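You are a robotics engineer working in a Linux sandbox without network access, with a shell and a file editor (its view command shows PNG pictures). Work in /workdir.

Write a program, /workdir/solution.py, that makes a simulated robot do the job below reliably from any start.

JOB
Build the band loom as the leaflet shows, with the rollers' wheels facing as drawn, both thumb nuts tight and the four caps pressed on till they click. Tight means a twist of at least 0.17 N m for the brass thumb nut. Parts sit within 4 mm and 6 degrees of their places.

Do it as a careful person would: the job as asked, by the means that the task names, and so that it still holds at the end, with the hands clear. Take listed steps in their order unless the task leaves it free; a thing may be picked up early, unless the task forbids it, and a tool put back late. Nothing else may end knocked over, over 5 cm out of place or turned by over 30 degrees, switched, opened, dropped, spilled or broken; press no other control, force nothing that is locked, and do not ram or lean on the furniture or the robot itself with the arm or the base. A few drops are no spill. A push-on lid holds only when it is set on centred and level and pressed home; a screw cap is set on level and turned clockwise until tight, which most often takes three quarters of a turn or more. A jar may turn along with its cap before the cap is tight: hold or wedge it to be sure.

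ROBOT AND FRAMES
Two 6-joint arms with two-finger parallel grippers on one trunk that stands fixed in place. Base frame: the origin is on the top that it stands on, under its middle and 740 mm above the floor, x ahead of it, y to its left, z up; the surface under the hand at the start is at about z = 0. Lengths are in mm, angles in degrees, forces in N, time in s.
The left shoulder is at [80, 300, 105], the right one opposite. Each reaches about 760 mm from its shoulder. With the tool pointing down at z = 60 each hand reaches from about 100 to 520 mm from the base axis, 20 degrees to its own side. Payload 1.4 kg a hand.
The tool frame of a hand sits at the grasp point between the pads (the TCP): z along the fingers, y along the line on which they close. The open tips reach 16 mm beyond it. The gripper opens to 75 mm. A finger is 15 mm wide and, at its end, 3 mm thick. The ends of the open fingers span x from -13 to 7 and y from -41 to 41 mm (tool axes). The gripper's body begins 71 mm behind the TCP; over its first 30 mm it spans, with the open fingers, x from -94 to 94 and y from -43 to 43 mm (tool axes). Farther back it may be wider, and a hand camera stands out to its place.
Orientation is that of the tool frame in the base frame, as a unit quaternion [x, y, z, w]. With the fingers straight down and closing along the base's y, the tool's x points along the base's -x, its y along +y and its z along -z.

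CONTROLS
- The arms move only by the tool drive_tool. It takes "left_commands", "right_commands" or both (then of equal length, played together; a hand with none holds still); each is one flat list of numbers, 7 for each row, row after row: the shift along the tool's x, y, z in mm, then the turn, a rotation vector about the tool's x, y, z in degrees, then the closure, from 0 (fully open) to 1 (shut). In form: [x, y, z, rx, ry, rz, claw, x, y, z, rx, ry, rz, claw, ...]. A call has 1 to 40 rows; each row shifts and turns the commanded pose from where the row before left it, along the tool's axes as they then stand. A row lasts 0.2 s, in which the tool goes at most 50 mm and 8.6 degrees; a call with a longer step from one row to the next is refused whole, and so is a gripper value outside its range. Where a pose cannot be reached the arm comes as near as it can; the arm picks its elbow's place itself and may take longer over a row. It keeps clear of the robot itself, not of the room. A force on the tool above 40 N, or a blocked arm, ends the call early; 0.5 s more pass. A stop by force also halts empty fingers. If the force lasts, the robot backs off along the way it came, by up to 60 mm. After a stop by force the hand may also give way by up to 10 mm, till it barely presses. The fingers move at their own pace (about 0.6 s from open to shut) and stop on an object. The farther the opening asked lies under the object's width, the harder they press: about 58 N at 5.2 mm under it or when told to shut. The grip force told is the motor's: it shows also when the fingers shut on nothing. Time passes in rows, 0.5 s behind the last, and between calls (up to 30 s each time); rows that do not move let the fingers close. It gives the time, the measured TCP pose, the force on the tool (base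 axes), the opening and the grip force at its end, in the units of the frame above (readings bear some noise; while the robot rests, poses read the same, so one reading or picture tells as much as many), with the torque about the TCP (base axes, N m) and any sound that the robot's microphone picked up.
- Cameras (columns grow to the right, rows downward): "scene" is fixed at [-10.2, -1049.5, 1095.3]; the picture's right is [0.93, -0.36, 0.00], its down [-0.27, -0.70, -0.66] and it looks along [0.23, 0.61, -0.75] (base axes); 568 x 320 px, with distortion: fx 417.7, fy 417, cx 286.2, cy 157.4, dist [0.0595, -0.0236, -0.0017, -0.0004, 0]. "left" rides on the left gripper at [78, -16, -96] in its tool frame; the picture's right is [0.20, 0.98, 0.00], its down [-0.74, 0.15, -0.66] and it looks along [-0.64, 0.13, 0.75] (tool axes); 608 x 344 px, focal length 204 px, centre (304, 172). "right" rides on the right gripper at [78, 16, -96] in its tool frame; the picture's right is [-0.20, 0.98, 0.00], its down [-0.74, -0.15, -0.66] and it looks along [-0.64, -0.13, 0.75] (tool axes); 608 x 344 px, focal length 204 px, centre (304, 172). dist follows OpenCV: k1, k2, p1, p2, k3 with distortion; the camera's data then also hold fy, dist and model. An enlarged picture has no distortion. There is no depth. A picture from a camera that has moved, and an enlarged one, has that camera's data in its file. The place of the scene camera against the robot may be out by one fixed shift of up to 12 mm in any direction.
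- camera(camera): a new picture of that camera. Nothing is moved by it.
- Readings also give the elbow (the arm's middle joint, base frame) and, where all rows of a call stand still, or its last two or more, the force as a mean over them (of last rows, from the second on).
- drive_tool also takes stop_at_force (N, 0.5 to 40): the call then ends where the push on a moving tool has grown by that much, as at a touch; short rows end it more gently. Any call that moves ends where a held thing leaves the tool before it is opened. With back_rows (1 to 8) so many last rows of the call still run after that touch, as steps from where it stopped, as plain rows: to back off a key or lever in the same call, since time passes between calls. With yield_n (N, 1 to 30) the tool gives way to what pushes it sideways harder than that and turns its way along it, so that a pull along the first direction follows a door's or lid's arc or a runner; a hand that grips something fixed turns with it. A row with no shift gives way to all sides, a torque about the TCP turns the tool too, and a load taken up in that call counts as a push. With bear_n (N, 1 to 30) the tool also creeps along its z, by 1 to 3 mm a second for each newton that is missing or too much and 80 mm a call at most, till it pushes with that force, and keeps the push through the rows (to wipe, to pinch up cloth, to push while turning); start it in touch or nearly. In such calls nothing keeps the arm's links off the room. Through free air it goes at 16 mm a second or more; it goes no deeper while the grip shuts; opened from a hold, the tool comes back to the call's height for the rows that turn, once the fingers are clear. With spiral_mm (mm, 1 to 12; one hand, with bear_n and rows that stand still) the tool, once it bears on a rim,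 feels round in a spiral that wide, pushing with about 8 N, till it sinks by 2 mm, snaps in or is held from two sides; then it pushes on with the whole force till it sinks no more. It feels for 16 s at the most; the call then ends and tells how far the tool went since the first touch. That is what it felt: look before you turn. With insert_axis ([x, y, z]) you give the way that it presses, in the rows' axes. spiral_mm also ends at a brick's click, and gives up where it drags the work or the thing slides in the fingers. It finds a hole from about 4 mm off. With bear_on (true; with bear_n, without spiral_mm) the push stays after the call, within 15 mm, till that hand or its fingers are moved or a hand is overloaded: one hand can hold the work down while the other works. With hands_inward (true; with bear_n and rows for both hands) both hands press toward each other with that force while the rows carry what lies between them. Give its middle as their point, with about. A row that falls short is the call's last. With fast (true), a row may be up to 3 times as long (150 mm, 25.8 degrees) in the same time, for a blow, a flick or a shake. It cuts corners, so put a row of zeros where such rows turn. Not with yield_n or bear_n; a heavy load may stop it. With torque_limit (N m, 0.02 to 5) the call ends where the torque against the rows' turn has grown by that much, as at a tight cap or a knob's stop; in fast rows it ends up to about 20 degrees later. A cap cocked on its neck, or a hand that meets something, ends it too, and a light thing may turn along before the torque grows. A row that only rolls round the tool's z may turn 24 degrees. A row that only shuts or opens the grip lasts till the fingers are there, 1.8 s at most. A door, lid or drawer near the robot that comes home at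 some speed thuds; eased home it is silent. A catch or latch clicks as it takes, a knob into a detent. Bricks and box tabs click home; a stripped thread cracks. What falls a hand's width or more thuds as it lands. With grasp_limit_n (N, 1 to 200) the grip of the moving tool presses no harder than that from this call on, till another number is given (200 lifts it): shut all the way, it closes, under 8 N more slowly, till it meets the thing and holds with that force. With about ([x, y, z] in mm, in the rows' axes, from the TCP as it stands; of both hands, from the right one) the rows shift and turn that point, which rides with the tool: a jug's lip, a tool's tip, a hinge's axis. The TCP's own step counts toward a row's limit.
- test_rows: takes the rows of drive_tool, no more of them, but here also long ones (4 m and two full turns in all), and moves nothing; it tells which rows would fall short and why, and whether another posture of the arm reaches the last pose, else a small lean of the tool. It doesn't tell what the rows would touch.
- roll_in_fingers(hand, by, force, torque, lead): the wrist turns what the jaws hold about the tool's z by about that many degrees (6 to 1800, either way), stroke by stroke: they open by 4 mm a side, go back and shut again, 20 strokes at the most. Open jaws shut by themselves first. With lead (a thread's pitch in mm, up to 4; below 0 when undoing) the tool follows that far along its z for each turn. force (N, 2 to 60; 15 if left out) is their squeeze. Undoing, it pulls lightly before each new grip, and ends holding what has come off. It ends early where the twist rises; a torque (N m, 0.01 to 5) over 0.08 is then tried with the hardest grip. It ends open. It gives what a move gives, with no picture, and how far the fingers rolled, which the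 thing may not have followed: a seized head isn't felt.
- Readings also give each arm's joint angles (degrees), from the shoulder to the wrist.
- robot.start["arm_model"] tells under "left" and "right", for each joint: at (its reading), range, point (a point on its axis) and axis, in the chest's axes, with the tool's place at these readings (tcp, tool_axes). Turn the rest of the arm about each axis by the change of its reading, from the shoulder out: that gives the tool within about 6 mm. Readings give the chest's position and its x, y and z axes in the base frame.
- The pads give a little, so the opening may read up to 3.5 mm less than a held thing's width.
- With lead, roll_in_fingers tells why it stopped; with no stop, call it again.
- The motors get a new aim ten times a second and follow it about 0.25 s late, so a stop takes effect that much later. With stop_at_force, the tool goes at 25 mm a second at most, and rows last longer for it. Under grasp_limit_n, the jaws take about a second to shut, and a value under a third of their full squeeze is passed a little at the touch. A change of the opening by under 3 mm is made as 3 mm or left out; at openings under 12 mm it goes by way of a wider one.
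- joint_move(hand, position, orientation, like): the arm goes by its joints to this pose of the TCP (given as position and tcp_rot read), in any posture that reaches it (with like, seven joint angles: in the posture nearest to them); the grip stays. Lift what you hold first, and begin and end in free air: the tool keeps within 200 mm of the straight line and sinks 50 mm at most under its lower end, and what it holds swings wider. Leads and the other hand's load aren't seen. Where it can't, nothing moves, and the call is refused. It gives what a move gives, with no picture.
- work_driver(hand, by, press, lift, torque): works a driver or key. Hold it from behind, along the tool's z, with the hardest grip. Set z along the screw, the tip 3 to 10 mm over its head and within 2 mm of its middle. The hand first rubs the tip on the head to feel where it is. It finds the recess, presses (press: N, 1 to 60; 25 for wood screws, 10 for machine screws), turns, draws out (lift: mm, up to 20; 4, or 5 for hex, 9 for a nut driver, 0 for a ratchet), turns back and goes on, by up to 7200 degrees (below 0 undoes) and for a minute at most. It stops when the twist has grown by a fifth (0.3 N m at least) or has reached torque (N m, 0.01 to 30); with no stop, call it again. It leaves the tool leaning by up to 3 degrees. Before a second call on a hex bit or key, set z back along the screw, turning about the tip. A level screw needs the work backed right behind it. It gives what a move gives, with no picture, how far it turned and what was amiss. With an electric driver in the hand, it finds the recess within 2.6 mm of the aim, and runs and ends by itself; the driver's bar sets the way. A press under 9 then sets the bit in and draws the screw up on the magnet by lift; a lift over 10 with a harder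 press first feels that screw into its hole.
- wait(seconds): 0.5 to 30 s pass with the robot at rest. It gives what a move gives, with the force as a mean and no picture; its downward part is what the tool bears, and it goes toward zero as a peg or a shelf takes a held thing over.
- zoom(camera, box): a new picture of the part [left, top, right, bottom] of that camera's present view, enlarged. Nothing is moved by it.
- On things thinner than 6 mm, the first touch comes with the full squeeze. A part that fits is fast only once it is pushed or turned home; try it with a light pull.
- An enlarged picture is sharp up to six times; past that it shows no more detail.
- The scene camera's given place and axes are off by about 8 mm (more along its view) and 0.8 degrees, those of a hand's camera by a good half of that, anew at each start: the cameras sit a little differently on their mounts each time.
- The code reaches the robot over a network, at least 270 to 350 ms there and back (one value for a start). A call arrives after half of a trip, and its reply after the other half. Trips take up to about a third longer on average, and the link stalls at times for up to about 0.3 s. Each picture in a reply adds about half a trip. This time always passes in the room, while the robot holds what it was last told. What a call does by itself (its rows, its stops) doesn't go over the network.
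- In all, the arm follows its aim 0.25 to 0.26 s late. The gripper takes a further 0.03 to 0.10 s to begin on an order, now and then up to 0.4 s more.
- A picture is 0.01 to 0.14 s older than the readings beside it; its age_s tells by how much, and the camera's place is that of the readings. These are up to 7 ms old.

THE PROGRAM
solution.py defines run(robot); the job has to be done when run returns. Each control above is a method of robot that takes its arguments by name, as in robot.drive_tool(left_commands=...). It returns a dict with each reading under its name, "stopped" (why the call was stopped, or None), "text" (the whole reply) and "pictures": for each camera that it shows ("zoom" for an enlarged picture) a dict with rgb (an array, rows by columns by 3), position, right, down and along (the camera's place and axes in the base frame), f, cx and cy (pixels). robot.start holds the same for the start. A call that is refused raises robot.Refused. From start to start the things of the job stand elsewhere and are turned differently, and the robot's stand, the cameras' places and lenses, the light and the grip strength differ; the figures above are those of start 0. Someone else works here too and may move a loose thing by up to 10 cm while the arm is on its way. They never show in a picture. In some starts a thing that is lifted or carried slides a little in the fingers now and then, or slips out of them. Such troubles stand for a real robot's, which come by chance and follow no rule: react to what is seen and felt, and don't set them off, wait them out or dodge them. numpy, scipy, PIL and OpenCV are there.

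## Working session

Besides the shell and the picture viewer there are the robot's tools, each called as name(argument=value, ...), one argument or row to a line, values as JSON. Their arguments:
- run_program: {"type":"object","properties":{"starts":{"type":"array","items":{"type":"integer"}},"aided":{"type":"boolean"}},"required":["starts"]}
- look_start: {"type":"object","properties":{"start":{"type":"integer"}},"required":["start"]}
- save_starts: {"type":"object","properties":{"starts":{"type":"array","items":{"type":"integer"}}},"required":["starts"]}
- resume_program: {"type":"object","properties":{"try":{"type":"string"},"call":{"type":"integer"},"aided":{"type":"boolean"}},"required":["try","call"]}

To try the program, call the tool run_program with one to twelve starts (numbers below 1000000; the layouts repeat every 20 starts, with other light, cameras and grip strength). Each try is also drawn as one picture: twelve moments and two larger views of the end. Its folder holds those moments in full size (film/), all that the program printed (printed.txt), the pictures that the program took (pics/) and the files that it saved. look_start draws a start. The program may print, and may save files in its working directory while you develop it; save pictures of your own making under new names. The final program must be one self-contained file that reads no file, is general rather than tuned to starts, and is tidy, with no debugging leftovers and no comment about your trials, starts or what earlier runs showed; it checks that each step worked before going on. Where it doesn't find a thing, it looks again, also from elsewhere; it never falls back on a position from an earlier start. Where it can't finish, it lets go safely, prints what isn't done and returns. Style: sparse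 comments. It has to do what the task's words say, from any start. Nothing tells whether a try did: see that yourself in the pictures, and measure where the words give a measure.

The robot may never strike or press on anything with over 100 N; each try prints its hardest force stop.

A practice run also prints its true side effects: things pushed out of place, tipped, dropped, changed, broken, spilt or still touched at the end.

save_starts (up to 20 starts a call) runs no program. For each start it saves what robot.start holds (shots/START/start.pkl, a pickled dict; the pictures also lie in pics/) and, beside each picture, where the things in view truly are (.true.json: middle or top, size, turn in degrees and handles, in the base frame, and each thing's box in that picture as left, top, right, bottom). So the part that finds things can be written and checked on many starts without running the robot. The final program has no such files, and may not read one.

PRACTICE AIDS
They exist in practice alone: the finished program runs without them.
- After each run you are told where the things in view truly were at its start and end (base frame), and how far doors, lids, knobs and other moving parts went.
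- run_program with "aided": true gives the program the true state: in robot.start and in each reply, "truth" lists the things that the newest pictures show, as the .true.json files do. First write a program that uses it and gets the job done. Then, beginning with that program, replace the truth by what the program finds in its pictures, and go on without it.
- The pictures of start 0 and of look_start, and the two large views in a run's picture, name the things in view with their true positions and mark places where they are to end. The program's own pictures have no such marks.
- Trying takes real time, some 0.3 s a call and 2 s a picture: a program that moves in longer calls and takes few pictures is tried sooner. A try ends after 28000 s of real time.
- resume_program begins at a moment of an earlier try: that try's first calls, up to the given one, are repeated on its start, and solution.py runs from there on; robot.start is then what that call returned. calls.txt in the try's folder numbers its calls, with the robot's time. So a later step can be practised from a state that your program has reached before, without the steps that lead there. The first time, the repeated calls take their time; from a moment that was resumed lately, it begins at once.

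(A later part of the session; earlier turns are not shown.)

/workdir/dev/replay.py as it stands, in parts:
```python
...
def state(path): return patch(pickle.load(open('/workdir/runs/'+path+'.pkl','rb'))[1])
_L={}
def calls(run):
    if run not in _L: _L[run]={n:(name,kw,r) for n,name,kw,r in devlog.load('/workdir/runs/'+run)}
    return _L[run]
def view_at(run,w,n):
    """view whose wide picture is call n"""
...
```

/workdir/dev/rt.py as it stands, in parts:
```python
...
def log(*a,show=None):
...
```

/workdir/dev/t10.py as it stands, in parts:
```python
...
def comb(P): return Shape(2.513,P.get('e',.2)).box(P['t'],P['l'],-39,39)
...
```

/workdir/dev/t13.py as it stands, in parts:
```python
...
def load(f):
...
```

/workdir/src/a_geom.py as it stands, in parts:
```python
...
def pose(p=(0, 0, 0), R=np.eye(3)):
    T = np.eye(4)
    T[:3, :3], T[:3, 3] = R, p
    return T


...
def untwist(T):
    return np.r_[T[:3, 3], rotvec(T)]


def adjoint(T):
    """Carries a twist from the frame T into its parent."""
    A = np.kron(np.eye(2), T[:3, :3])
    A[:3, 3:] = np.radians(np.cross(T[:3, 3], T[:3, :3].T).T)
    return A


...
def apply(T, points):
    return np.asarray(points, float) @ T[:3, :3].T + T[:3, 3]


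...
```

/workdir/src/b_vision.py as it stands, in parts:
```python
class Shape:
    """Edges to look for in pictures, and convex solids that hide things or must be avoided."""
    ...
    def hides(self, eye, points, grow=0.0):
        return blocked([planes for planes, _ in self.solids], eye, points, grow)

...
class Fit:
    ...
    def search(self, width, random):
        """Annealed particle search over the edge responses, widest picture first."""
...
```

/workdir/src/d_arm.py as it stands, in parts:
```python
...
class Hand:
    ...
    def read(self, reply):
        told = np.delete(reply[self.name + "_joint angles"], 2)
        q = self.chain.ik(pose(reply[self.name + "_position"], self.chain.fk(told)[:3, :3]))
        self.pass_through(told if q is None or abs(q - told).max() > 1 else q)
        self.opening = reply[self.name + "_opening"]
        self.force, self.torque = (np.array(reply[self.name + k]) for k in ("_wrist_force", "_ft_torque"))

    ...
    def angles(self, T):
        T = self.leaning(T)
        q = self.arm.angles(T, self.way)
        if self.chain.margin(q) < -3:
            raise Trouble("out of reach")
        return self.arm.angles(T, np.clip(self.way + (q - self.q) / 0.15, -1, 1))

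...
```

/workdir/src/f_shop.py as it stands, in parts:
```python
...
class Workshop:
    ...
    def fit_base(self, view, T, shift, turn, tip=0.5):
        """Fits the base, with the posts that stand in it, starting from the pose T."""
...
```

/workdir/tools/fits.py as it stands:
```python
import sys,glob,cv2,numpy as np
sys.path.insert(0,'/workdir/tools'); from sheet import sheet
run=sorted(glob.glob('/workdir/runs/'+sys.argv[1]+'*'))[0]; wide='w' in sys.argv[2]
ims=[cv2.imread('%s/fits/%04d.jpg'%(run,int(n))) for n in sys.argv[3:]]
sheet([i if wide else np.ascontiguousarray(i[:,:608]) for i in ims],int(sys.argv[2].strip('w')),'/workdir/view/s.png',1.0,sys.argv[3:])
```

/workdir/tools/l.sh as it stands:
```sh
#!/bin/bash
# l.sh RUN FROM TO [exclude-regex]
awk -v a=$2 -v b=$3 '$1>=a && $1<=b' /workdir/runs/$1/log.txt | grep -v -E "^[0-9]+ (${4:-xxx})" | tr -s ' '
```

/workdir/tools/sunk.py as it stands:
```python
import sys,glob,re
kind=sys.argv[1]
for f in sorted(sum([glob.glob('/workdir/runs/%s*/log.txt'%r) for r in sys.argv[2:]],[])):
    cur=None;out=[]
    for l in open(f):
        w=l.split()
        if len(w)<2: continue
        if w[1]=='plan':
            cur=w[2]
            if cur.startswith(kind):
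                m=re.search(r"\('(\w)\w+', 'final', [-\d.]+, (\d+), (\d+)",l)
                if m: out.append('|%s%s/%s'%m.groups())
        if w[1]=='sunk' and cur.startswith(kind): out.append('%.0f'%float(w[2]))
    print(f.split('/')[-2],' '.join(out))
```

```bash
cd /workdir; cat > dev/t41.py <<'E'
exec(open('/workdir/dev/replay.py').read())
np.set_printoptions(precision=2,suppress=True,linewidth=200)
for run,c in [('034_start10',121),('034_start5',821)]:
    w=state(run+'/c%d'%c); p=w.latest; g=p.tried[-1]; h=g.hand; T=p.pose@g.approach
    print(run,'goal',h.arm.angles(T,h.way),'q',h.q,'cmd',h.cmd)
    L=calls(run)
    for n in range(c-5,c+1):
        name,kw,r=L[n]; print(n,name,np.array(kw.get(h.name+'_commands',[])).reshape(-1,7)[:,:3].sum(0),r[h.name+'_position'],np.delete(r[h.name+'_joint angles'],2),r[h.name+'_wrist_force'])
E
python3 dev/t41.py; for s in 0 6 4 8 10 11 13 14 16 5 9 23; do grep -h "settled" runs/034_start$s/log.txt | sed 's/.*float64(\([0-9.]*\)), np.*/\1/' | awk '{printf "%.1f ",$1}'; echo; done
```

```text
034_start10 goal [-32.22  53.21  50.89  45.94  96.42  13.85] q [-32.24  52.92  50.74  45.84  96.38  13.86] cmd [-32.13  53.49  50.22  46.14  96.26  13.91]
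116 drive_tool [ 0.85  0.91 -2.31] [529.0, -605.0, 46.9] [-32.1  51.   51.6  47.7  96.7  14. ] [11.3, -7.2, 1.2]
117 drive_tool [ 0.85 -0.1  20.61] [534.1, -610.1, 36.4] [-32.4  53.   50.4  46.6  96.4  13.5] [-6.8, 4.9, -1.2]
118 drive_tool [ 3.81 -1.71  4.36] [534.9, -612.4, 35.4] [-32.5  53.3  50.2  46.2  96.4  13.7] [0.9, 0.5, 1.2]
119 drive_tool [-1.15 -0.89 -5.25] [533.0, -612.2, 30.4] [-32.6  53.3  51.   45.8  96.4  13.8] [4.8, -3.0, 2.4]
120 drive_tool [-5.41  4.07 -5.3 ] [534.0, -610.4, 32.2] [-32.4  53.1  51.   45.9  96.5  13.8] [-3.3, 1.5, -2.3]
121 drive_tool [3.44 2.39 4.37] [536.4, -609.9, 35.7] [-32.2  53.1  50.4  46.   96.4  13.9] [-8.8, 5.0, -1.6]
034_start5 goal [ 26.76  49.08  55.65  72.6   82.76 -73.3 ] q [ 26.85  49.14  54.73  73.13  82.9  -73.15] cmd [ 26.66  48.27  55.09  72.73  83.02 -73.43]
816 drive_tool [ 0.89 -0.03  2.63] [487.6, 108.9, 40.4] [ 26.6  48.9  53.3  75.6  82.6 -73.5] [1.9, -1.4, 1.9]
817 drive_tool [-1.82 -0.55 13.29] [486.9, 107.4, 27.6] [ 26.9  48.9  56.2  72.7  82.9 -73.3] [2.7, -0.7, 1.6]
818 drive_tool [-2.54  2.33 -1.03] [488.0, 104.0, 28.7] [ 27.2  49.3  55.3  72.9  82.9 -73.1] [-5.6, 3.8, -1.0]
819 drive_tool [ 3.31  0.81 -7.14] [488.5, 106.0, 26.0] [ 27.   49.2  56.2  72.2  82.9 -73.1] [5.8, -3.1, -0.4]
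820 drive_tool [-0.03  1.85 -4.69] [488.6, 106.7, 27.6] [ 26.9  49.2  55.8  72.6  82.9 -73.2] [-2.1, 0.8, -3.0]
821 drive_tool [-0.09  1.   -1.39] [490.7, 105.7, 32.7] [ 26.9  49.2  54.7  73.1  82.9 -73.1] [6.6, -3.6, 0.8]
1.1 1.2 2.7 1.9 1.8 0.7 0.4 1.9 0.5 0.7 0.6 0.5 1.0 0.9 1.3 0.5 
1.9 0.3 0.8 2.2 1.2 0.7 0.8 1.2 0.7 0.4 0.9 1.4 0.1 1.2 0.5 0.5 0.8 
0.8 4.9 6.7 0.9 4.2 3.7 2.8 0.6 0.7 0.8 0.5 0.5 0.8 0.8 1.7 1.8 1.8 0.6 1.0 0.5 0.9 
0.8 0.7 2.3 0.2 1.1 0.7 0.5 0.3 0.5 0.7 0.6 0.6 0.6 0.5 0.7 1.7 
0.7 3.9 2.3 1.2 0.4 0.6 0.7 1.1 0.8 0.8 0.6 0.7 2.3 0.7 3.3 0.4 3.0 
1.4 0.7 0.8 0.4 2.2 0.3 0.4 0.6 1.3 0.4 0.5 1.4 0.2 2.2 0.7 1.0 
1.8 1.6 0.7 0.7 1.2 0.5 1.3 0.3 1.4 2.9 0.7 0.6 2.1 0.3 1.4 1.1 0.9 
1.5 0.4 0.5 0.5 0.5 0.5 0.3 1.2 0.7 1.4 0.3 0.4 0.3 0.2 0.5 0.3 
1.9 0.7 0.6 0.6 0.3 0.7 0.3 1.1 0.7 1.3 0.7 0.6 0.7 0.7 2.0 1.3 0.1 
0.8 0.3 1.4 0.4 0.5 0.6 0.1 0.5 1.3 2.4 4.0 0.7 0.5 3.0 1.0 0.6 2.9 2.0 
1.7 0.7 0.2 1.7 1.9 0.9 0.3 0.6 0.3 0.9 0.6 0.7 2.0 0.8 1.3 
0.1 5.1 1.4 0.5 0.8 0.7 1.1 0.3 0.2 1.3 1.4 0.4 0.6 0.7 0.8 0.6 1.4 
```

```bash
cd /workdir; X="sight|  sink|off|steer|  twist|fitted|part |settled|shut"; echo S16; tools/l.sh 034_start16 660 790 "$X" | cut -c1-150 | head -50; echo S16b; tools/l.sh 034_start16 985 1040 "$X|load" | cut -c1-150 | head; echo S23; tools/l.sh 034_start23 150 300 "sight|  sink|off|steer|  twist|fitted|load" | cut -c1-150 | head -30; echo; python3 tools/sunk.py comb 034; for k in bar nut post green red cap card; do echo $k; python3 tools/sunk.py $k 034 | awk '{printf "%d ", NF}'; echo; done
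```

```text
S16
660 load 0.93 69 [ 0. 0.1 -0.04 -0.1 -0.05 -0.27]
663 load 0.97 69 [-0.1 0.04 0.17 -0.03 0.12 -0.21]
666 load 0.99 69 [-0.11 0.03 0.19 -0.06 -0.01 -0.12]
669 load 0.97 68 [-0.13 -0.03 0.12 -0. 0.07 -0.06]
672 load 0.94 69 [ 0.08 0.05 -0.29 -0.03 -0.21 -0.02]
672 sunk 16.7 [-0.2 -1.4 0. ] [-0.16 0.67 0. ] [ 0.6 -0.55 0. ]
675 load 0.94 69 [-0.06 -0.01 0.15 -0.07 -0.07 0.06]
678 load 0.96 69 [-0.05 -0.03 0.04 0.01 -0.02 0.07]
681 load 0.97 69 [-0.02 -0.01 0.03 0.04 -0.02 -0.03]
684 load 0.94 69 [-0.05 0.01 -0.09 0.03 -0.07 -0.07]
688 load 0.93 68 [-0.16 0.04 -0.12 -0.21 -0.57 0.09]
688 sunk 16.7 [-0.2 -1.4 0. ] [-0.06 0.22 0. ] [ 0.46 -1. 0. ]
691 load 0.96 70 [-0.03 -0.04 -0.29 0.1 -0.77 -0. ]
699 load 0.48 60 [-1.95 0.08 -0.34 0.75 -0.91 -0.04]
699 TROUBLE the post is not seen in the fingers
704 load 1.0 67 [ -4.4 -0.96 5.09 -0.29 -31.09 -0.44]
709 load 1.0 72 [-0.45 -0.09 1.02 0.38 2.32 0.23]
711 down -0.16
716 plan post [150. -1. 46.] ('right', 'final', 4.8, 0, 12)
733 load 1.0 71 [-1.71 0.28 -0.07 -0.5 -0.47 0.11]
738 load 1.0 70 [-0.44 0. 0.49 0.23 -1.57 -0.07]
741 load 1.0 70 [-0.23 -0.08 0.06 0.1 -0.25 0.03]
744 load 0.99 69 [ 0.08 0.08 0.04 -0.1 0.2 -0.01]
749 load 1.0 44 [ 0.01 0.01 0.01 -0. -0.02 -0. ]
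749 sunk 0.19 [0. 0. 0.] [-0.35 -0.46 0. ] [0. 0. 0.]
754 DONE post
764 plan post [256. 136. 54.] ('right', 'final', 0.7, 16, 12)
782 load 1.0 62 [-1.18 0.37 1.11 -0.12 -0.69 -0.08]
787 load 0.98 63 [-0.09 -0. -0.06 0.04 -0.07 0.04]
790 load 0.98 63 [-0.32 -0.05 0.51 -0.09 0.28 0.07]
S16b
1004 plan cap [ 162. -232. 9.] ('right', 'final', -4.9, 8, 32)
1007 TROUBLE stopped in row 21 (right hand): the arm was blocked (arm near the robot's body); the commanded pose is now the measured one
S23
157 plan bar [ 211. -348. 5.] ('right', 'final', 1.0, 8, 22)
162 part bar 1.0 123 0.92 [ 0.54 2.86 -0.08 0.5 0.09 0.16]
166 part bar 1.0 92 0.88 [-0.12 -0.13 -0.08 -0.07 -0.04 0.02]
170 settled (np.float64(0.1459483812169639), np.float64(0.19443019373633835))
171 shut 21.0 [-0.25 0.25 -0.01 -0.1 -0.03 -0.39]
189 sunk -0.3 [0. 0. 0.] [-0.37 0.37 -0. ] [0. 0. 0.]
194 DONE bar
194 plan nut [ 356. -374. 5.] ('right', 'final', 1.8, 16, 25)
198 part nut 0.95 41 0.86 [ -2.63 -2.47 2.06 -10.91 18.47 0.17]
198 TROUBLE the nut lies otherwise than planned
204 plan nut [ 359. -377. 7.] ('right', 'final', -11.4, 5, 25)
208 part nut 1.0 28 0.85 [ 1.09 0.65 0.46 17.82 -10. 4.23]
208 TROUBLE the nut lies otherwise than planned
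212 plan nut [ 358. -376. 7.] ('right', 'final', -0.7, 17, 25)
216 part nut 0.98 53 0.88 [-1.84 1.94 -0.87 -5.9 18.64 -3.23]
216 TROUBLE the nut lies otherwise than planned
220 plan nut [ 356. -378. 7.] ('right', 'final', 1.1, 28, 25)
224 part nut 1.0 56 0.77 [ 0.54 -1.25 -0.76 -0.62 0.17 0.91]
228 part nut 0.98 55 0.71 [ 0.51 -0.32 0.32 -0.14 -0.16 0.1 ]
234 settled (np.float64(5.090412371314527), np.float64(1.0017898452870895))
234 TROUBLE the fingers can't get round the nut
238 plan nut [ 358. -377. 6.] ('right', 'final', 0.7, 36, 25)
242 part nut 0.96 54 0.9 [ 0.15 0.7 -0.36 0.06 -0.33 -0.1 ]
246 part nut 0.98 54 0.95 [ 0.03 -0.56 0.01 -0.04 -0.24 0.02]
252 settled (np.float64(1.4488981815418127), np.float64(0.2025035556731162))
253 shut 23.6 [ 0.58 -1.62 -0.25 0.19 0.05 -0.01]
268 sunk 6.44 [0. 0. 0.] [0.06 0.4 0. ] [0. 0. 0.]
272 turning right 8.0 200 -220

034_start0 |r40/8 17 17 0
034_start10 |r24/8 0
034_start11 |l48/8 17 17 17 17 17 17 17 17 17 17 17 17 17 17 17 17 17 4
034_start13 |l48/8 14 -0
034_start14 |l24/8 0
034_start16 |r40/8 16 17 16 17 16 17 17 17 17 0
034_start23 |r32/8 17 0
034_start4 |r40/8 16 15 16 16 17 16 15 15 15 16 16 16 16 16 16 15 16 -1
034_start5 |l16/8 0
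034_start6 |l48/8 17 17 17 17 17 17 17 17 17 17 17 17 17 |r0/8 1
034_start8 |r16/8 1
034_start9 |l48/8 15 -0
bar
3 3 12 5 14 3 3 3 3 4 3 4 
nut
5 6 5 5 5 5 9 11 6 6 5 6 
post
9 9 14 9 11 16 9 9 11 9 9 9 
green
3 3 3 4 3 3 3 3 3 3 3 3 
red
3 3 3 3 3 3 3 3 3 3 3 3 
cap
12 9 13 10 10 10 9 9 10 9 24 10 
card
4 3 3 3 3 3 3 3 3 3 3 3 
```

```bash
cd /workdir; cat tools/lands.py; for s in 11 4 16; do echo S$s; a=$(grep "plan comb" runs/034_start$s/log.txt | head -1 | cut -d' ' -f1); b=$(grep "DONE comb" runs/034_start$s/log.txt | cut -d' ' -f1); tools/l.sh 034_start$s $a $b "sight|  sink|off|steer|load|part|settled" | cut -c1-110; done
```

```text
import sys,glob,re,numpy as np
kind=sys.argv[1]
for f in sorted(sum([glob.glob('/workdir/runs/%s/log.txt'%r) for r in sys.argv[2:]],[])):
    cur=None;out=[]
    for l in open(f):
        w=l.replace('[',' ').replace(']',' ').split()
        if len(w)<2: continue
        if w[1]=='plan':
            cur=w[2]
            if cur.startswith(kind):
                m=re.search(r"\('(\w)\w+', 'final', [-\d.]+, (\d+), (\d+)",l)
                if m: out.append('\n   @%s %s%s/%s'%(w[0],*m.groups()))
        if w[1]=='off': off=np.array(w[2:8],float)
        if w[1]=='sunk' and cur.startswith(kind): out.append('(%.1f,%.1f;%.1f)'%tuple(off[:3]))
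    print(f.split('/')[-2],' '.join(out))
S11
1595 fitted cap 1.0 60 [134.65 -45.83 99.18 0.02 -1.36 -0.18]
1595 DONE cap
1595 plan comb [437. 163. 47.] ('left', 'final', 2.4, 48, 8)
1609 shut 7.3 [-1.23 0.06 0.27 0.04 -0.13 -0.32]
1630 sunk 16.86 [0. 0. 0.] [ 3.84 -0.76 0. ] [0. 0. 0.]
1637 sunk 16.92 [0. 0. 0.] [ 2.65 -0.85 0. ] [-1. 0.3 0. ]
1644 sunk 17.36 [0. 0. 0.] [ 1.91 -0.92 0. ] [-1. 0.58 0. ]
1651 sunk 17.28 [-0.6 -0.2 0. ] [ 2.16 -0.84 0. ] [-1. 0.84 0. ]
1658 sunk 17.29 [0. 0. 0.] [ 3.54 -0.61 0. ] [-1. 0.92 0. ]
1665 sunk 17.4 [-1. -0.2 0. ] [ 0.03 -0.62 0. ] [-1. 0.98 0. ]
1675 sunk 17.4 [1. 0.6 0. ] [ 1.21 -0.2 0. ] [-1. 0.95 0. ]
1682 sunk 17.4 [-1.4 -0.2 0. ] [ 0.28 -0.56 0. ] [-0.88 1. 0. ]
1689 sunk 17.37 [-1.4 0.2 0. ] [ 0.39 -0.74 0. ] [-1. 0.95 0. ]
1696 sunk 17.4 [-1.8 -0.2 0. ] [-0.07 -0.85 0. ] [-1. 1. 0.]
1703 sunk 17.4 [0.6 1. 0. ] [ 1.24 -0.73 0. ] [-1. 1. 0.]
1710 sunk 17.4 [-1.4 0.2 0. ] [ 0.27 -0.72 0. ] [-1. 1. 0.]
1717 sunk 17.4 [-1.8 -0.2 0. ] [-0.87 -0.92 0. ] [-1. 1. 0.]
1727 sunk 17.4 [1.4 1. 0. ] [ 4.79 -0.32 0. ] [-1. 1. 0.]
1736 sunk 17.4 [-0.6 1. 0. ] [-1.36 0.46 0. ] [-1. 1. 0.]
1743 sunk 17.4 [1.4 1. 0. ] [ 3.19 -0.51 0. ] [-0.49 1. 0. ]
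1751 sunk 17.4 [1.4 1. 0. ] [ 3.2 -0.57 0. ] [-1. 1. 0.]
1762 sunk 3.59 [-2.2 -0.6 0. ] [-5.96 -0.86 0. ] [-1. 1. 0.]
1767 fitted comb 1.0 25 [73.9 -0.02 45.28 -0.02 -0.15 -0.06]
1767 DONE comb
1767 plan card pack [430. 247. 37.] ('left', 'final', 2.6, 16, 12)
S4
1740 fitted cap 0.86 101 [ 136.44 -46.64 103.14 1.07 0.51 -179.98]
1740 DONE cap
1740 plan comb [436. 118. 47.] ('right', 'final', 2.9, 40, 8)
1755 shut 7.1 [ 0.37 0.44 0.38 -0.07 0.03 -0. ]
1776 sunk 15.71 [0. 0. 0.] [5.9 0.19 0. ] [0. 0. 0.]
1783 sunk 15.12 [0. 0. 0.] [-1.48 0.12 0. ] [-1. -0.08 0. ]
1790 sunk 15.92 [ 0.6 -0.2 0. ] [ 8.81 -0.01 0. ] [-0.21 -0.11 0. ]
1797 sunk 15.9 [ 0.6 -0.2 0. ] [-0.94 -0.18 0. ] [-1. -0.16 0. ]
1804 sunk 16.69 [ 1. -0.2 0. ] [-0.15 -0.08 0. ] [-0.19 -0.14 0. ]
1811 sunk 16.08 [ 1.4 -0.2 0. ] [ 8.71 -0.67 0. ] [ 0.31 -0.16 0. ]
1818 sunk 15.46 [ 1.4 -0.2 0. ] [ 9.31 -0.1 0. ] [-1. 0.06 0. ]
1825 sunk 15.21 [1. 0.2 0. ] [ 7.45 -0.02 0. ] [-1. 0.01 0. ]
1832 sunk 15.33 [-0.2 0.6 0. ] [-1.33 0.29 0. ] [-1. 0.09 0. ]
1839 sunk 16.07 [ 1.4 -0.2 0. ] [ 8.34 -0.34 0. ] [-0.35 0.2 0. ]
1846 sunk 15.85 [ 1.8 -0.2 0. ] [-1. -0.11 0. ] [-1. 0.22 0. ]
1853 sunk 16.5 [ 1.4 -0.2 0. ] [ 9.97 -0.08 0. ] [0.32 0.14 0. ]
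1860 sunk 15.65 [0.6 0.6 0. ] [-1.1 0.1 0. ] [-1. 0.06 0. ]
1867 sunk 16.36 [ 1.8 -0.2 0. ] [ 8.71 -0.61 0. ] [-0.12 0.25 0. ]
1874 sunk 15.9 [ 0.6 -1. 0. ] [-0.79 -0.22 0. ] [-1. 0.36 0. ]
1881 sunk 15.48 [ 2.2 -0.2 0. ] [ 9.3 -0.15 0. ] [-0.25 -0.02 0. ]
1888 sunk 15.68 [0.6 1. 0. ] [ 7.62 -0.25 0. ] [-1. -0.04 0. ]
1896 sunk -0.57 [-2.2 0.6 0. ] [-2.74 0.54 -0. ] [-1. 0.47 0. ]
1901 fitted comb 0.91 79 [73.69 -0.01 45.28 0.2 -0.21 0.16]
1901 DONE comb
1901 plan card pack [430. 202. 37.] ('left', array([150., 0.]), -1.3, 0, 12)
S16
1160 plan comb [365. 125. 47.] ('right', 'final', 3.8, 40, 8)
1177 shut 7.0 [-0.11 -0.02 0.12 0.07 0.01 0.02]
1198 sunk 16.33 [0. 0. 0.] [-0.88 0.08 0. ] [0. 0. 0.]
1205 sunk 16.55 [ 0.6 -0.2 0. ] [8.26 0.37 0. ] [ 0.35 -0.03 0. ]
1212 sunk 16.47 [ 0.6 -0.2 0. ] [-0.82 -0.08 0. ] [-1. -0.25 0. ]
1219 sunk 16.64 [ 1. -0.2 0. ] [9.04 0.14 0. ] [-0.23 -0.25 0. ]
1226 sunk 16.43 [ 1. -0.2 0. ] [-0.78 -0.47 0. ] [-1. -0.34 0. ]
1233 sunk 17.4 [1. 0.2 0. ] [7.23 4.33 0. ] [-0.09 -0.16 0. ]
1240 sunk 16.56 [ 1.4 -0.2 0. ] [-0.82 -0.58 0. ] [-1. -1. 0.]
1250 sunk 16.7 [1. 0.2 0. ] [10.64 0.16 0. ] [ 0.09 -0.65 0. ]
1257 sunk 17.4 [ 1.4 -0.2 0. ] [-0.02 -1.11 0. ] [-1. -0.5 0. ]
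1275 sunk 0.28 [-1.8 0.6 0. ] [-1.04 -0.52 0. ] [-0.23 -0.04 0. ]
1280 fitted comb 0.92 79 [74.4 -0.08 45.53 0.15 -0.15 0.02]
1280 DONE comb
1280 plan card pack [357. 210. 37.] ('left', 'final', -0.2, 16, 12)
```

```bash
cd /workdir; tools/l.sh 034_start4 1755 1797 "xxx" | cut -c1-130; ls runs/034_start4/fits | awk '$0>"1755" && $0<"1800"' | tr '\n' ' '; ls runs/034_start11/fits | awk '$0>"1609" && $0<"1645"' | tr '\n' ' '
```

```text
1755 shut 7.1 [ 0.37 0.44 0.38 -0.07 0.03 -0. ]
1758 load 0.94 65 [ 0.19 0.02 -0.64 -0.06 0.28 -0. ]
1763 load 0.97 64 [-0.04 0.01 -0.47 0.01 -0.05 0.26]
1763 sight right 0.96 363 [-0.93 1.86 0.31 0.01 0.05 -0.19]
1763 off [ 1.78 -4.21 61.99 -1.19 -0.17 0.17]
1766 load 1.0 50 [ 0.15 0.05 -0.12 -0.02 0.34 -0.05]
1766 sight right 0.92 372 [-0.77 0.45 0.29 0.13 0.03 0.02]
1766 off [ 2. -3.11 18.76 -1.67 -0.27 0.14]
1766 steer 18.75 miss 4.86
1769 load 0.95 64 [ 0.2 0.01 -0.02 0.07 0.01 0.03]
1769 sight right 0.95 352 [-0.17 -0.21 0.44 0.12 0.07 0.09]
1769 off [ 0.55 -0.97 20.07 -0.79 -0.36 -0.14]
1769 steer 20.07 miss 1.81
1772 load 0.97 66 [-0.13 -0.04 -0.05 0.05 -0.24 0. ]
1772 sight right 0.95 353 [-0.12 0.22 0.59 0.13 0.08 -0.03]
1772 off [-0.36 0.85 23.94 0.34 -0.02 -0.01]
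1772 steer 23.94 miss 1.07
1773 sink 23.94 16.56 0.19 [-0.1 1.2 3.4]
1774 sink 16.56 15.03 6.07 [-0.4 -0.3 3.8]
1776 load 1.0 26 [-0.15 0.03 -0.2 -0.07 0.13 -0.03]
1776 sight right 0.97 340 [-0.66 -0.74 -0.11 0.08 0.15 0.16]
1776 off [-0.31 5.92 15.7 2.12 0.23 -0.01]
1776 sunk 15.71 [0. 0. 0.] [5.9 0.19 0. ] [0. 0. 0.]
1779 load 0.97 66 [ 0.16 -0. 0.03 0.04 -0.14 0.04]
1779 sight right 0.96 351 [ 0.57 0.47 0.69 0.05 -0.01 -0.08]
1779 off [ 0.43 -1.41 20.64 0.36 0.05 0.3 ]
1779 steer 20.64 miss 0.58
1780 sink 20.64 15.54 0.8 [-2.1 0.6 9. ]
1781 sink 15.54 14.73 0.76 [-5.7 -1.9 9.9]
1783 load 1.0 27 [-0.02 0.04 0.04 -0.01 0.04 -0.04]
1783 sight right 0.95 349 [ 0.55 0.73 0.06 0.12 0.06 -0.18]
1783 off [-0.11 -1.46 15.12 0.66 0.2 0.21]
1783 sunk 15.12 [0. 0. 0.] [-1.48 0.12 0. ] [-1. -0.08 0. ]
1786 load 0.97 66 [-0.12 -0.03 -0.01 0.1 -0.22 -0.02]
1786 sight right 0.96 353 [ 0.08 -0.15 0.38 0.1 0.07 0.02]
1786 off [-0.97 0.24 21.42 0.31 -0.16 0.12]
1786 steer 21.42 miss 1.25
1787 sink 21.42 16.31 4.12 [-0.6 0.3 3.4]
1788 sink 16.31 15.49 8.92 [-2.3 0.8 4.1]
1790 load 1.0 27 [-0.06 0. -0.12 -0.05 0.05 -0.01]
1790 sight right 0.97 338 [-0.67 -0.66 -0.02 0.02 0.17 0.15]
1790 off [-0.16 8.82 15.91 2.54 0.04 -0.32]
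1790 sunk 15.92 [ 0.6 -0.2 0. ] [ 8.81 -0.01 0. ] [-0.21 -0.11 0. ]
1793 load 0.97 66 [ 0.28 0.04 0.01 -0.05 0.11 0.03]
1793 sight right 0.96 354 [ 0.67 0.66 0.63 0.15 -0.01 -0.17]
1793 off [ 0.72 -0.47 20.62 -0.15 -0.14 0.36]
1793 steer 20.62 miss 0.91
1794 sink 20.62 16.29 0.93 [-3.2 0. 7.6]
1795 sink 16.29 15.84 1.24 [-5.2 -1.7 11.1]
1797 load 1.0 27 [ 0.03 0.02 0.07 -0. -0.01 -0.02]
1797 sight right 0.97 350 [ 0.39 0.29 -0.2 0.11 0.05 -0.12]
1797 off [ 0.18 -0.9 15.9 0.46 0.01 -0.06]
1797 sunk 15.9 [ 0.6 -0.2 0. ] [-0.94 -0.18 0. ] [-1. -0.16 0. ]
1758.jpg 1763.jpg 1766.jpg 1769.jpg 1772.jpg 1776.jpg 1779.jpg 1783.jpg 1786.jpg 1790.jpg 1793.jpg 1797.jpg 1612.jpg 1617.jpg 1620.jpg 1623.jpg 1626.jpg 1630.jpg 1633.jpg 1637.jpg 1640.jpg 1644.jpg 
```

```bash
cd /workdir; python3 tools/fits.py 034_start4 1w 1772 1776 1783; cp view/s.png view/s1.png;  python3 tools/fits.py 034_start11 1w 1626 1630 1665
```

```text
(no output)
```

View /workdir/view/s1.png

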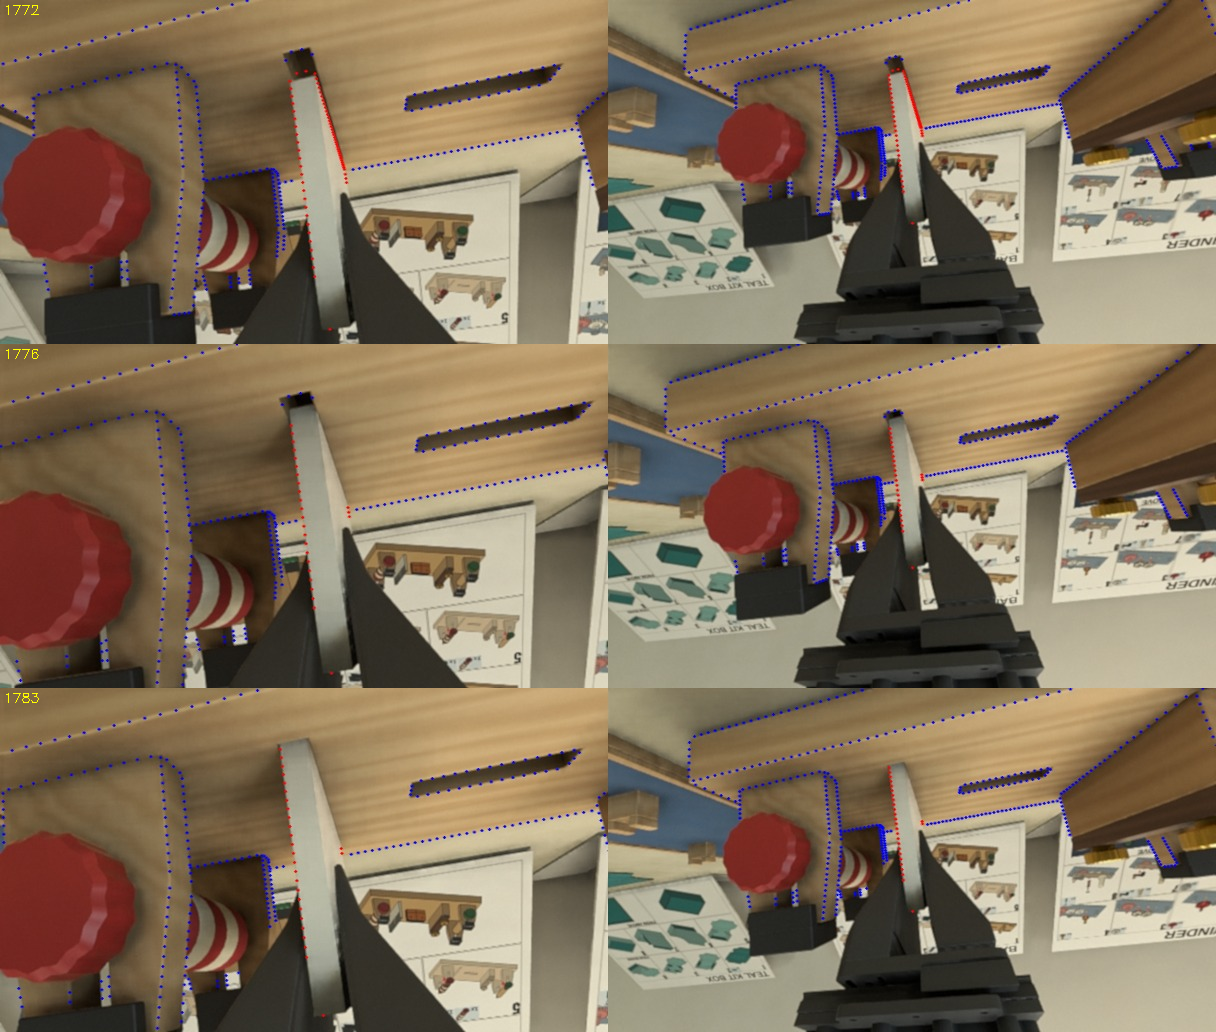

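View /workdir/view/s.png

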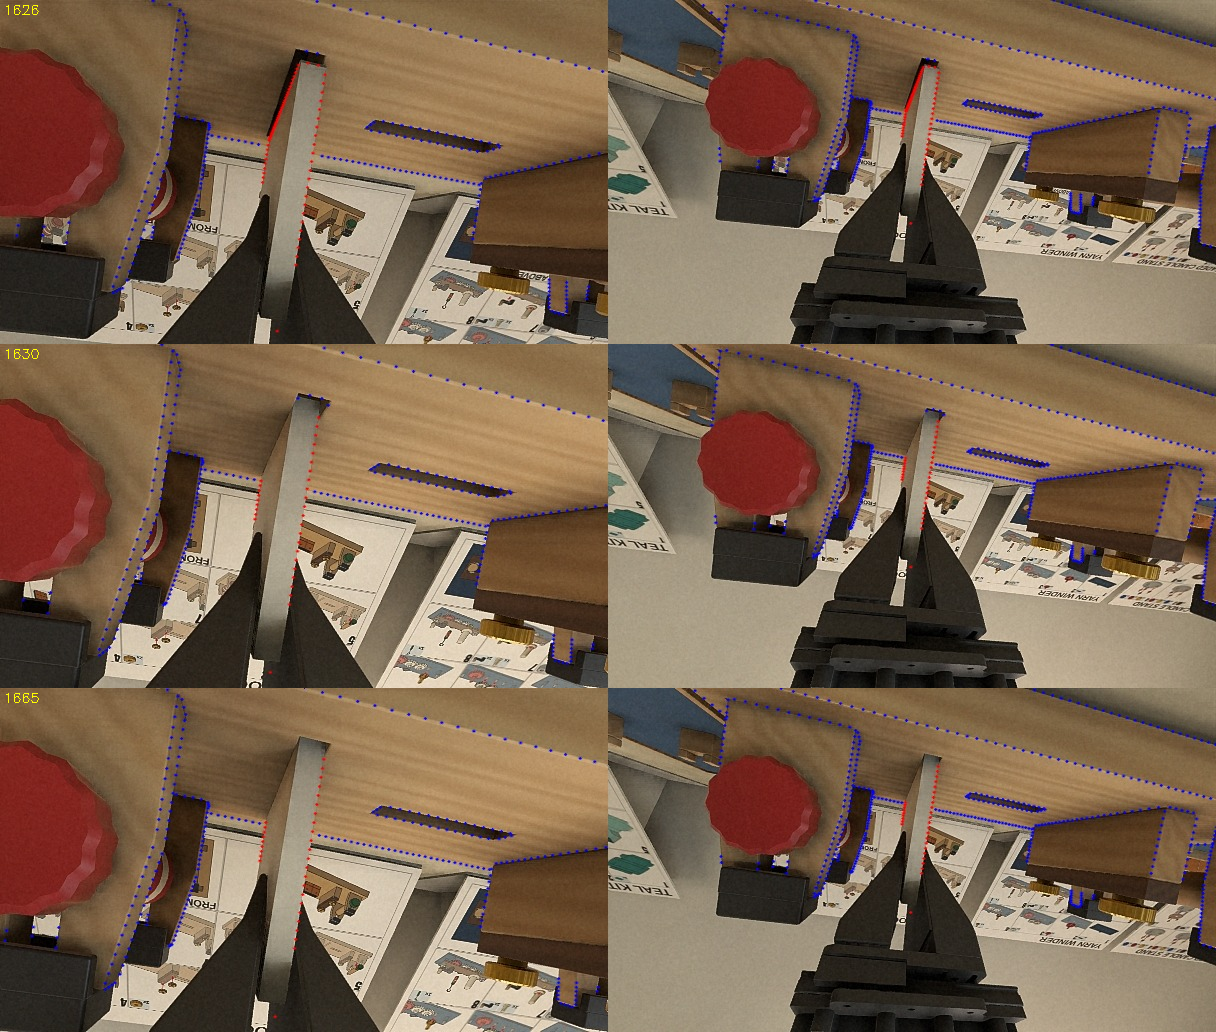

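```bash
cd /workdir; cat tools/sunk.py; for k in comb post card bar; do echo $k; python3 tools/sunk.py $k 033 034 032 031 | tr '|' '\n' | grep -E "^[lr][0-9]+/" | awk '{split($1,a,"/"); t=substr(a[1],2); key=sprintf("%02d/%s",t,a[2]); n[key]=n[key]" "(NF-1)} END{for(k in n) print k":"n[k]}' | sort; done
```

```text
import sys,glob,re
kind=sys.argv[1]
for f in sorted(sum([glob.glob('/workdir/runs/%s*/log.txt'%r) for r in sys.argv[2:]],[])):
    cur=None;out=[]
    for l in open(f):
        w=l.split()
        if len(w)<2: continue
        if w[1]=='plan':
            cur=w[2]
            if cur.startswith(kind):
                m=re.search(r"\('(\w)\w+', 'final', [-\d.]+, (\d+), (\d+)",l)
                if m: out.append('|%s%s/%s'%m.groups())
        if w[1]=='sunk' and cur.startswith(kind): out.append('%.0f'%float(w[2]))
    print(f.split('/')[-2],' '.join(out))
comb
00/8: 1
08/8: 1
16/8: 1 1
24/8: 1 1 1
32/8: 1 6 3 2 2
40/8: 7 14 14 3 10 18
48/8: 1 18 2 13 2
post
00/12: 1 1 1 1 1 1 1 1 1 1 1 1 1 1 1 1 1
08/12: 1 1 1 1 1 1 1 1 1 1 1 1 1 1 1 1 1 1 2 1 1 1 1 1 1 1 1 1 1 1 1 1 1 1 1
16/12: 1 23 1 1 1 1 1 1 1 1 1 1 1 1 1 1 1 1 1 1 6 1 1 1 1 1 1 1
24/12: 1 1 1 1 1 5 1 1 1
32/12: 2 1 1 3 3
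40/12: 1 2 1 1
card
00/12: 1 1
08/12: 1 1 1 1 1 1 1 2 1 1 1 1
09/12: 1
16/12: 1 1 1 1 1 1 1 1
24/12: 0 0
bar
00/22: 1 2 1 1 1
01/22: 1
08/22: 4 1 1 1 1 3 1 1 3 1 1 0 1 2
09/22: 12
16/22: 4
17/22: 10
24/22: 1
40/22: 1
48/22: 23
```

```bash
cd /workdir; cat > tools/bias.py <<'E'
import sys,glob,re,numpy as np
res={}
for f in sorted(sum([glob.glob('/workdir/runs/%s*/log.txt'%r) for r in sys.argv[1:]],[])):
    cur=None;last=None;n=0
    for l in open(f):
        w=l.replace('[',' ').replace(']',' ').split()
        if len(w)<2: continue
        if w[1]=='plan':
            m=re.search(r"\('(\w)\w+', 'final', [-\d.]+, (\d+), (\d+)",l); cur=(w[2],m and m[1]+m[2]); n=0
        if w[1]=='sunk': last=np.array(w[2:12],float); n+=1
        if w[1] in('DONE','turning') and last is not None:
            res.setdefault(cur[0],[]).append((cur[1],n,last[4],last[5],last[0])); last=None
for k,v in res.items():
    a=np.array([x[2:] for x in v]); print(k,len(v),'mean',a.mean(0).round(2),'sd',a.std(0).round(2))
    if k in('comb','bar','card'): print('   ',' '.join('%s#%d(%.1f,%.1f;%.1f)'%x for x in v))
E
python3 tools/bias.py 034; python3 tools/lands.py comb '033*' '032*' '031*' | tr -d '\n' | sed 's/03[0-9]_start/\n&/g' | awk '{print $1,$3,NF-3,$NF}'
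```

```text
bar 12 mean [-0.02 -0.15 -0.22] sd [0.55 0.36 0.4 ]
    r8#1(-0.3,-0.1;-0.2) r1#1(-0.1,-0.3;0.7) r17#10(0.1,0.0;-0.7) r8#3(0.5,-0.2;-0.5) r9#12(1.4,-0.8;-0.9) r0#1(-0.8,-0.6;0.0) r8#1(-0.4,0.4;-0.3) r8#1(-0.0,0.5;0.2) r24#1(0.2,-0.5;-0.5) r8#1(-0.0,0.1;-0.2) r0#1(0.1,-0.4;-0.1) r8#2(-0.9,-0.0;-0.2)
nut 24 mean [-0.19  0.05  6.05] sd [0.41 0.25 0.53]
post 48 mean [-0.22  0.07  0.02] sd [0.25 0.56 0.43]
green 12 mean [-0.98 -0.21  0.54] sd [0.67 0.43 0.34]
red 12 mean [-0.8  -0.13 -0.13] sd [0.57 0.51 0.94]
cap 48 mean [0.01 0.01 2.23] sd [0.37 0.82 1.65]
comb 12 mean [-1.31 -0.15  0.55] sd [1.64 0.39 1.03]
    r40#3(-1.0,0.3;0.4) r24#1(-1.3,0.2;0.4) l48#18(-6.0,-0.9;3.6) l48#2(-0.1,-0.4;-0.3) l24#1(-0.4,-0.4;0.3) r40#10(-1.0,-0.5;0.3) r32#2(-2.3,0.2;0.1) r40#18(-2.7,0.5;-0.6) l16#1(-0.6,-0.1;0.5) r0#1(-0.2,0.0;1.1) r16#1(-0.4,-0.2;1.1) l48#2(0.3,-0.4;-0.1)
card 12 mean [-0.04  0.07  0.11] sd [0.28 0.68 0.9 ]
    r8#2(-0.1,-0.6;0.6) r8#1(-0.4,1.0;-1.0) l16#1(0.1,0.7;-0.3) l16#1(0.1,0.0;-0.2) l8#1(0.3,0.1;-0.1) l16#1(-0.2,0.4;0.3) r8#1(-0.1,-0.9;0.3) r8#1(0.5,-1.1;-0.8) l0#1(-0.1,-0.2;-0.5) l16#1(-0.5,0.5;-0.1) r0#1(0.3,1.1;2.7) l16#1(-0.4,-0.1;0.1)
  -3 
033_start0  -2 033_start0
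033_start1 r40/8 7 (0.1,-1.2;0.7)
033_start12 l48/8 1 (0.4,-0.8;0.1)
033_start15 r8/8 1 (-0.0,0.0;0.6)
033_start17 r40/8 14 (-0.2,-1.1;0.0)
033_start18 l32/8 1 (-0.1,0.1;0.8)
033_start19 r32/8 6 (0.2,-1.0;0.1)
033_start2 r32/8 3 (-0.1,-1.1;0.1)
033_start3 r32/8 2 (-0.1,-1.6;0.2)
033_start4 r40/8 14 (-0.2,-1.6;-0.8)
033_start6  -2 033_start6
033_start7 r24/8 1 (-0.1,-1.4;0.2)
```

```bash
cd /workdir; cat dev/rt.py; cat > dev/t42.py <<'E'
exec(open('/workdir/dev/replay.py').read())
import glob
np.set_printoptions(precision=1,suppress=True,linewidth=200)
data=[]
for d in sorted(glob.glob('/workdir/runs/03[34]_start*')):
    run=d.split('/')[-1]; lines=[l.split() for l in open(d+'/log.txt')]
    done=[int(w[0]) for w in lines if w[1:3]==['DONE','comb']]
    if not done: continue
    sunk=[int(w[0]) for w in lines if len(w)>1 and w[1]=='sunk' and int(w[0])<done[0]][-1]
    loads=[int(w[0]) for w in lines if len(w)>1 and w[1]=='load' and int(w[0])<sunk][-2:]
    plan=[w for w in lines if w[1:3]==['plan','comb']][-1]
    w=state(run+'/c%d'%done[0]); comb=[p for p in w.parts if p.kind.name=='comb'][0]
    v=view_at(run,w,sunk); h=v.hand
    bf=w.fit_base(v,w.base,4,1.2); G=bf.pose@comb.goal
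    vs=[view_at(run,w,n) for n in loads]
    data.append((run,plan[-2],G,h.mount,[(x.pictures,x.gripper) for x in vs],bf.score)); _L.clear()
pickle.dump(data,open('/tmp/comb.pkl','wb')); print(len(data))
E
python3 dev/t42.py
```

```text
# runtime helpers for dev solutions
import sys,os,glob,pickle,time,types,copyreg; sys.path.insert(0,'/workdir/dev')
import devlog, numpy as np, cv2
np.set_printoptions(precision=2,suppress=True,linewidth=170)
def source(names=None):
    return '\n\n'.join(open(f).read() for f in sorted(glob.glob('/workdir/src/*.py')) if names is None or os.path.basename(f)[0] in names)
_log=[None,0,None]
def log(*a,show=None):
    if _log[0] is None: _log[0]=open('log.txt','w')
    n=_log[2].n if _log[2] else 0
    if a[0]=='checkpoint' and len(a)>2: return checkpoint(a[1],'c%d'%n,steps=a[2])
    if a[0]=='TROUBLE': print(n,a[1])
    print(n,*[round(float(v),2) if isinstance(v,(float,np.floating)) else v for v in a],file=_log[0],flush=True)
    if show:
        view,fit=show; os.makedirs('fits',exist_ok=True); name='fits/%04d.jpg'%n
        if _log[1] is None or _log[1]==0 or _log[1][0] is not view: _log[1]=(view,[np.ascontiguousarray(p.rgb[:,:,::-1]).astype('u1') for p in view.pictures],0)
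        for p,im in zip(view.pictures,_log[1][1]):
            e=fit.shape.seen_from(inv(fit.pose)[:3,3]); P=apply(fit.pose,e[:,0]); ok=P[:,2]>10
            if fit.hidden and len(P): ok&=~fit.hidden(P)
            for u,v in p.project(P[ok]):
                if abs(u)<1e4 and abs(v)<1e4: cv2.circle(im,(int(round(u*16)),int(round(v*16))),13,(255,0,0) if len(fit.shape.edges)>=len(BASE.edges) else (0,0,255),-1,cv2.LINE_AA,4)
        cv2.imwrite(name,np.hstack([cv2.resize(i,(608,344)) for i in _log[1][1]]),[1,92])
built=types.ModuleType('built'); sys.modules['built']=built; built.log=log
exec(compile(source(),'built','exec'),built.__dict__)
globals().update({k:v for k,v in built.__dict__.items() if not k.startswith('__')})
def _kind(name): return {k.name:k for k in STOCK}[name]
_kind.__module__='built'; _kind.__qualname__='_kind'; built._kind=_kind
copyreg.pickle(Kind,lambda k:(_kind,(k.name,)))
def wrap_robot(robot,first=0):
    _log[2]=devlog.Logged(robot,first); return _log[2]
def checkpoint(job,name,**extra):
    r=job.left.robot; views=job.views; job.views=[]
    for h in job.hands: h.robot=None
    pickle.dump((r.n,job,extra),open(name+'.pkl','wb'))
    for h in job.hands: h.robot=r
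    job.views=views
def restore(robot,path):
    n,job,extra=pickle.load(open('/workdir/runs/'+path+'.pkl','rb')); r=wrap_robot(robot,n)
    for h in job.hands: h.robot=r
    patch(job); job.steps=extra['steps']
    return r,job,extra
def off(hand,T): return untwist(inv(T@hand.in_tool)@hand.tool@hand.in_tool)
def spiral(hand,n=15,mm=3):
    try: hand.send([hand.cmd]*3,bear_n=n,spiral_mm=mm,insert_axis=(hand.tool[:3,:3].T@-Z).round(4).tolist())
    except Stopped as e: log('stopped',e)
    log('  text',[l for l in hand.text.split('\n') if not l.startswith(('left','right_','right j','chest'))])
    hand.synced=False
def wiggle(hand,T,depth,radius,rows=16,per=8,yaw=0):
    cmds=[hand.arm.angles(shifted(T,np.r_[radius*min(1,(k+1)/4,(rows-1-k)/4)*circle(1,per)[k%per],-depth])@pose(R=rot(T[2,:3],yaw*np.sin(k*1.3)*(k<rows-2)))) for k in range(rows)]
    hand.send(hand.rows([hand.cmd,cmds[0]],12)+cmds[1:])

def go(robot): built.run(wrap_robot(robot))
def go_on(robot,path,trouble=False):
    robot,w,e=restore(robot,path)
    try:
        if trouble: w.step=[s for s in e['steps'] if not s.done][0]; w.recover(Trouble(''))
        w.build()
    except Trouble as t: print('Stopped',t)
    w.finish()

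def patch(w):
    if not hasattr(w,'room'): w.room=np.zeros((0,3))
    if not hasattr(w,'latest'): w.latest=None
    for p in w.parts:
        if not hasattr(p,'tried'): p.tried=[]
    return w
22
```

```bash
cd /workdir; cat > dev/t43.py <<'E'
exec(open('/workdir/dev/replay.py').read())
np.set_printoptions(precision=1,suppress=True,linewidth=200)
data=pickle.load(open('/tmp/comb.pkl','rb'))
models={'now':Shape(2.5,0.1).box(8,90,-39,39),'r0':Shape(2.5,0.0).box(8,90,-39,39),'8.15':Shape(2.5,0.0).box(8.15,90,-39,39)}
res={k:[] for k in models}
for run,tilt,G,mount,vs,sc in data:
    s=''
    for k,shape in models.items():
        T=mount@G; spread=adjoint(inv(T))@np.diag([2.5*1.2,.5,2.5*1.2,.7,3*1.2,.7])
        pics,grip=vs[0]
        hidden=lambda P: grip.hides(mount[:3,3],apply(mount,P),1.5)
        f=Fit(pics,shape,G,spread,hidden); d=inv(G)@f.pose
        foot=apply(d,np.array([0,0,-39.]))-(0,0,-39); sg=-np.sign(inv(G)[1,3])
        e=np.array([foot[0],foot[1]*sg,foot[2],untwist(d)[3]*sg]); res[k].append(e); s+=' | %.2f %s'%(f.score,e)
    print(run[:11],tilt,s)
for k,v in res.items(): print(k,np.median(v,0),np.std(v,0))
E
python3 dev/t43.py
```

```text
033_start1 40,  | 0.99 [ 0.1 -0.7  0.9  0.3] | 0.99 [0.3 1.2 0.9 0.8] | 0.99 [0.4 1.5 0.8 0.7]
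033_start12 48,  | 1.00 [ 0.5  0.4 -0.6  0.6] | 1.00 [ 0.5 -0.1 -0.1  0.4] | 1.00 [0.4 0.6 0.1 0.1]
033_start15 8,  | 1.00 [ 0.1  0.   0.5 -0. ] | 1.00 [-0.   0.2  0.3 -0. ] | 1.00 [-0.1  0.2  0.1 -0. ]
033_start17 40,  | 0.93 [-0.1  0.2 -0.1  0.5] | 0.93 [ 0.   1.2 -0.2  0.6] | 0.93 [ 0.1  1.8 -0.2  0.7]
033_start18 32,  | 0.99 [0.4 0.3 1.1 0.3] | 0.99 [0.3 0.8 0.9 0.3] | 1.00 [0.2 0.9 0.7 0.2]
033_start19 32,  | 0.98 [ 0.2 -0.2  0.7  0.8] | 0.99 [0.3 0.2 0.5 0.8] | 1.00 [0.4 1.1 0.5 1.1]
033_start2 32,  | 1.00 [0.  1.1 0.3 1.1] | 0.99 [ 0.2  1.6 -0.   1. ] | 0.99 [ 0.3  1.9 -0.2  0.9]
033_start3 32,  | 0.94 [0.3 1.1 0.  0.8] | 0.94 [ 0.4  1.5 -0.1  0.9] | 0.94 [ 0.5  1.7 -0.1  0.9]
033_start4 40,  | 0.85 [1.  2.5 1.  2. ] | 0.88 [1.  3.7 1.3 2.4] | 0.85 [0.9 2.5 3.1 1.3]
033_start7 24,  | 0.99 [-0.4 -2.4 -0.6 -1. ] | 0.99 [-0.3 -2.  -0.7 -0.9] | 1.00 [-0.2  0.8 -0.4  0.4]
034_start0 40,  | 0.91 [-0.1  0.4 -0.   0.6] | 0.91 [ 0.1  1.3 -0.4  0.7] | 0.90 [ 0.2  1.8 -0.7  0.7]
034_start10 24,  | 0.98 [-0.1 -1.8  0.  -0.5] | 0.96 [ 0.  -0.3 -0.2  0. ] | 0.97 [ 0.1  1.  -0.2  0.6]
034_start11 48,  | 0.96 [ 0.5 -1.8  1.3 -0. ] | 0.96 [ 0.4 -1.   1.2  0.3] | 0.94 [ 0.4 -0.7  1.2  0.4]
034_start13 48,  | 1.00 [0.3 1.5 1.4 0.1] | 0.98 [ 0.4  0.8  2.6 -0.9] | 1.00 [ 0.3  1.3  2.5 -0.8]
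034_start14 24,  | 1.00 [ 0.7  0.5 -0.1  0.2] | 1.00 [ 0.5  0.9 -0.2  0.2] | 1.00 [ 0.5  1.  -0.3  0.2]
034_start16 40,  | 0.97 [ 0.1 -2.   0.6  0.6] | 0.97 [0.2 0.7 0.9 1.4] | 0.99 [0.3 1.4 0.9 1.6]
034_start23 32,  | 0.94 [ 0.2  1.  -0.1  0.6] | 0.93 [ 0.3  1.4 -0.2  0.7] | 0.93 [ 0.4  1.6 -0.3  0.6]
034_start4 40,  | 1.00 [-0.1  1.   0.1  0.5] | 1.00 [0.  1.5 0.1 0.6] | 1.00 [0.1 1.6 0.1 0.6]
034_start5 16,  | 0.99 [ 0.6 -0.1  0.6  0.5] | 0.99 [0.4 0.3 0.5 0.6] | 0.99 [0.4 0.4 0.3 0.6]
034_start6 0,  | 1.00 [ 0.  -0.5  0.8 -0.3] | 1.00 [-0.1 -0.1  0.4 -0.3] | 1.00 [-0.2  0.   0.3 -0.2]
034_start8 16,  | 1.00 [-0.2 -0.1  1.7  0.8] | 1.00 [-0.   0.2  1.5  0.8] | 1.00 [0.  0.4 1.4 0.8]
034_start9 48,  | 1.00 [ 0.3  0.3 -0.6 -0.6] | 1.00 [ 0.2  0.8 -0.3 -0.2] | 1.00 [ 0.1  1.  -0.2  0.1]
now [0.1 0.2 0.4 0.5] [0.3 1.2 0.6 0.6]
r0 [0.3 0.8 0.2 0.6] [0.3 1.1 0.8 0.7]
8.15 [0.3 1.1 0.1 0.6] [0.2 0.7 0.9 0.5]
```

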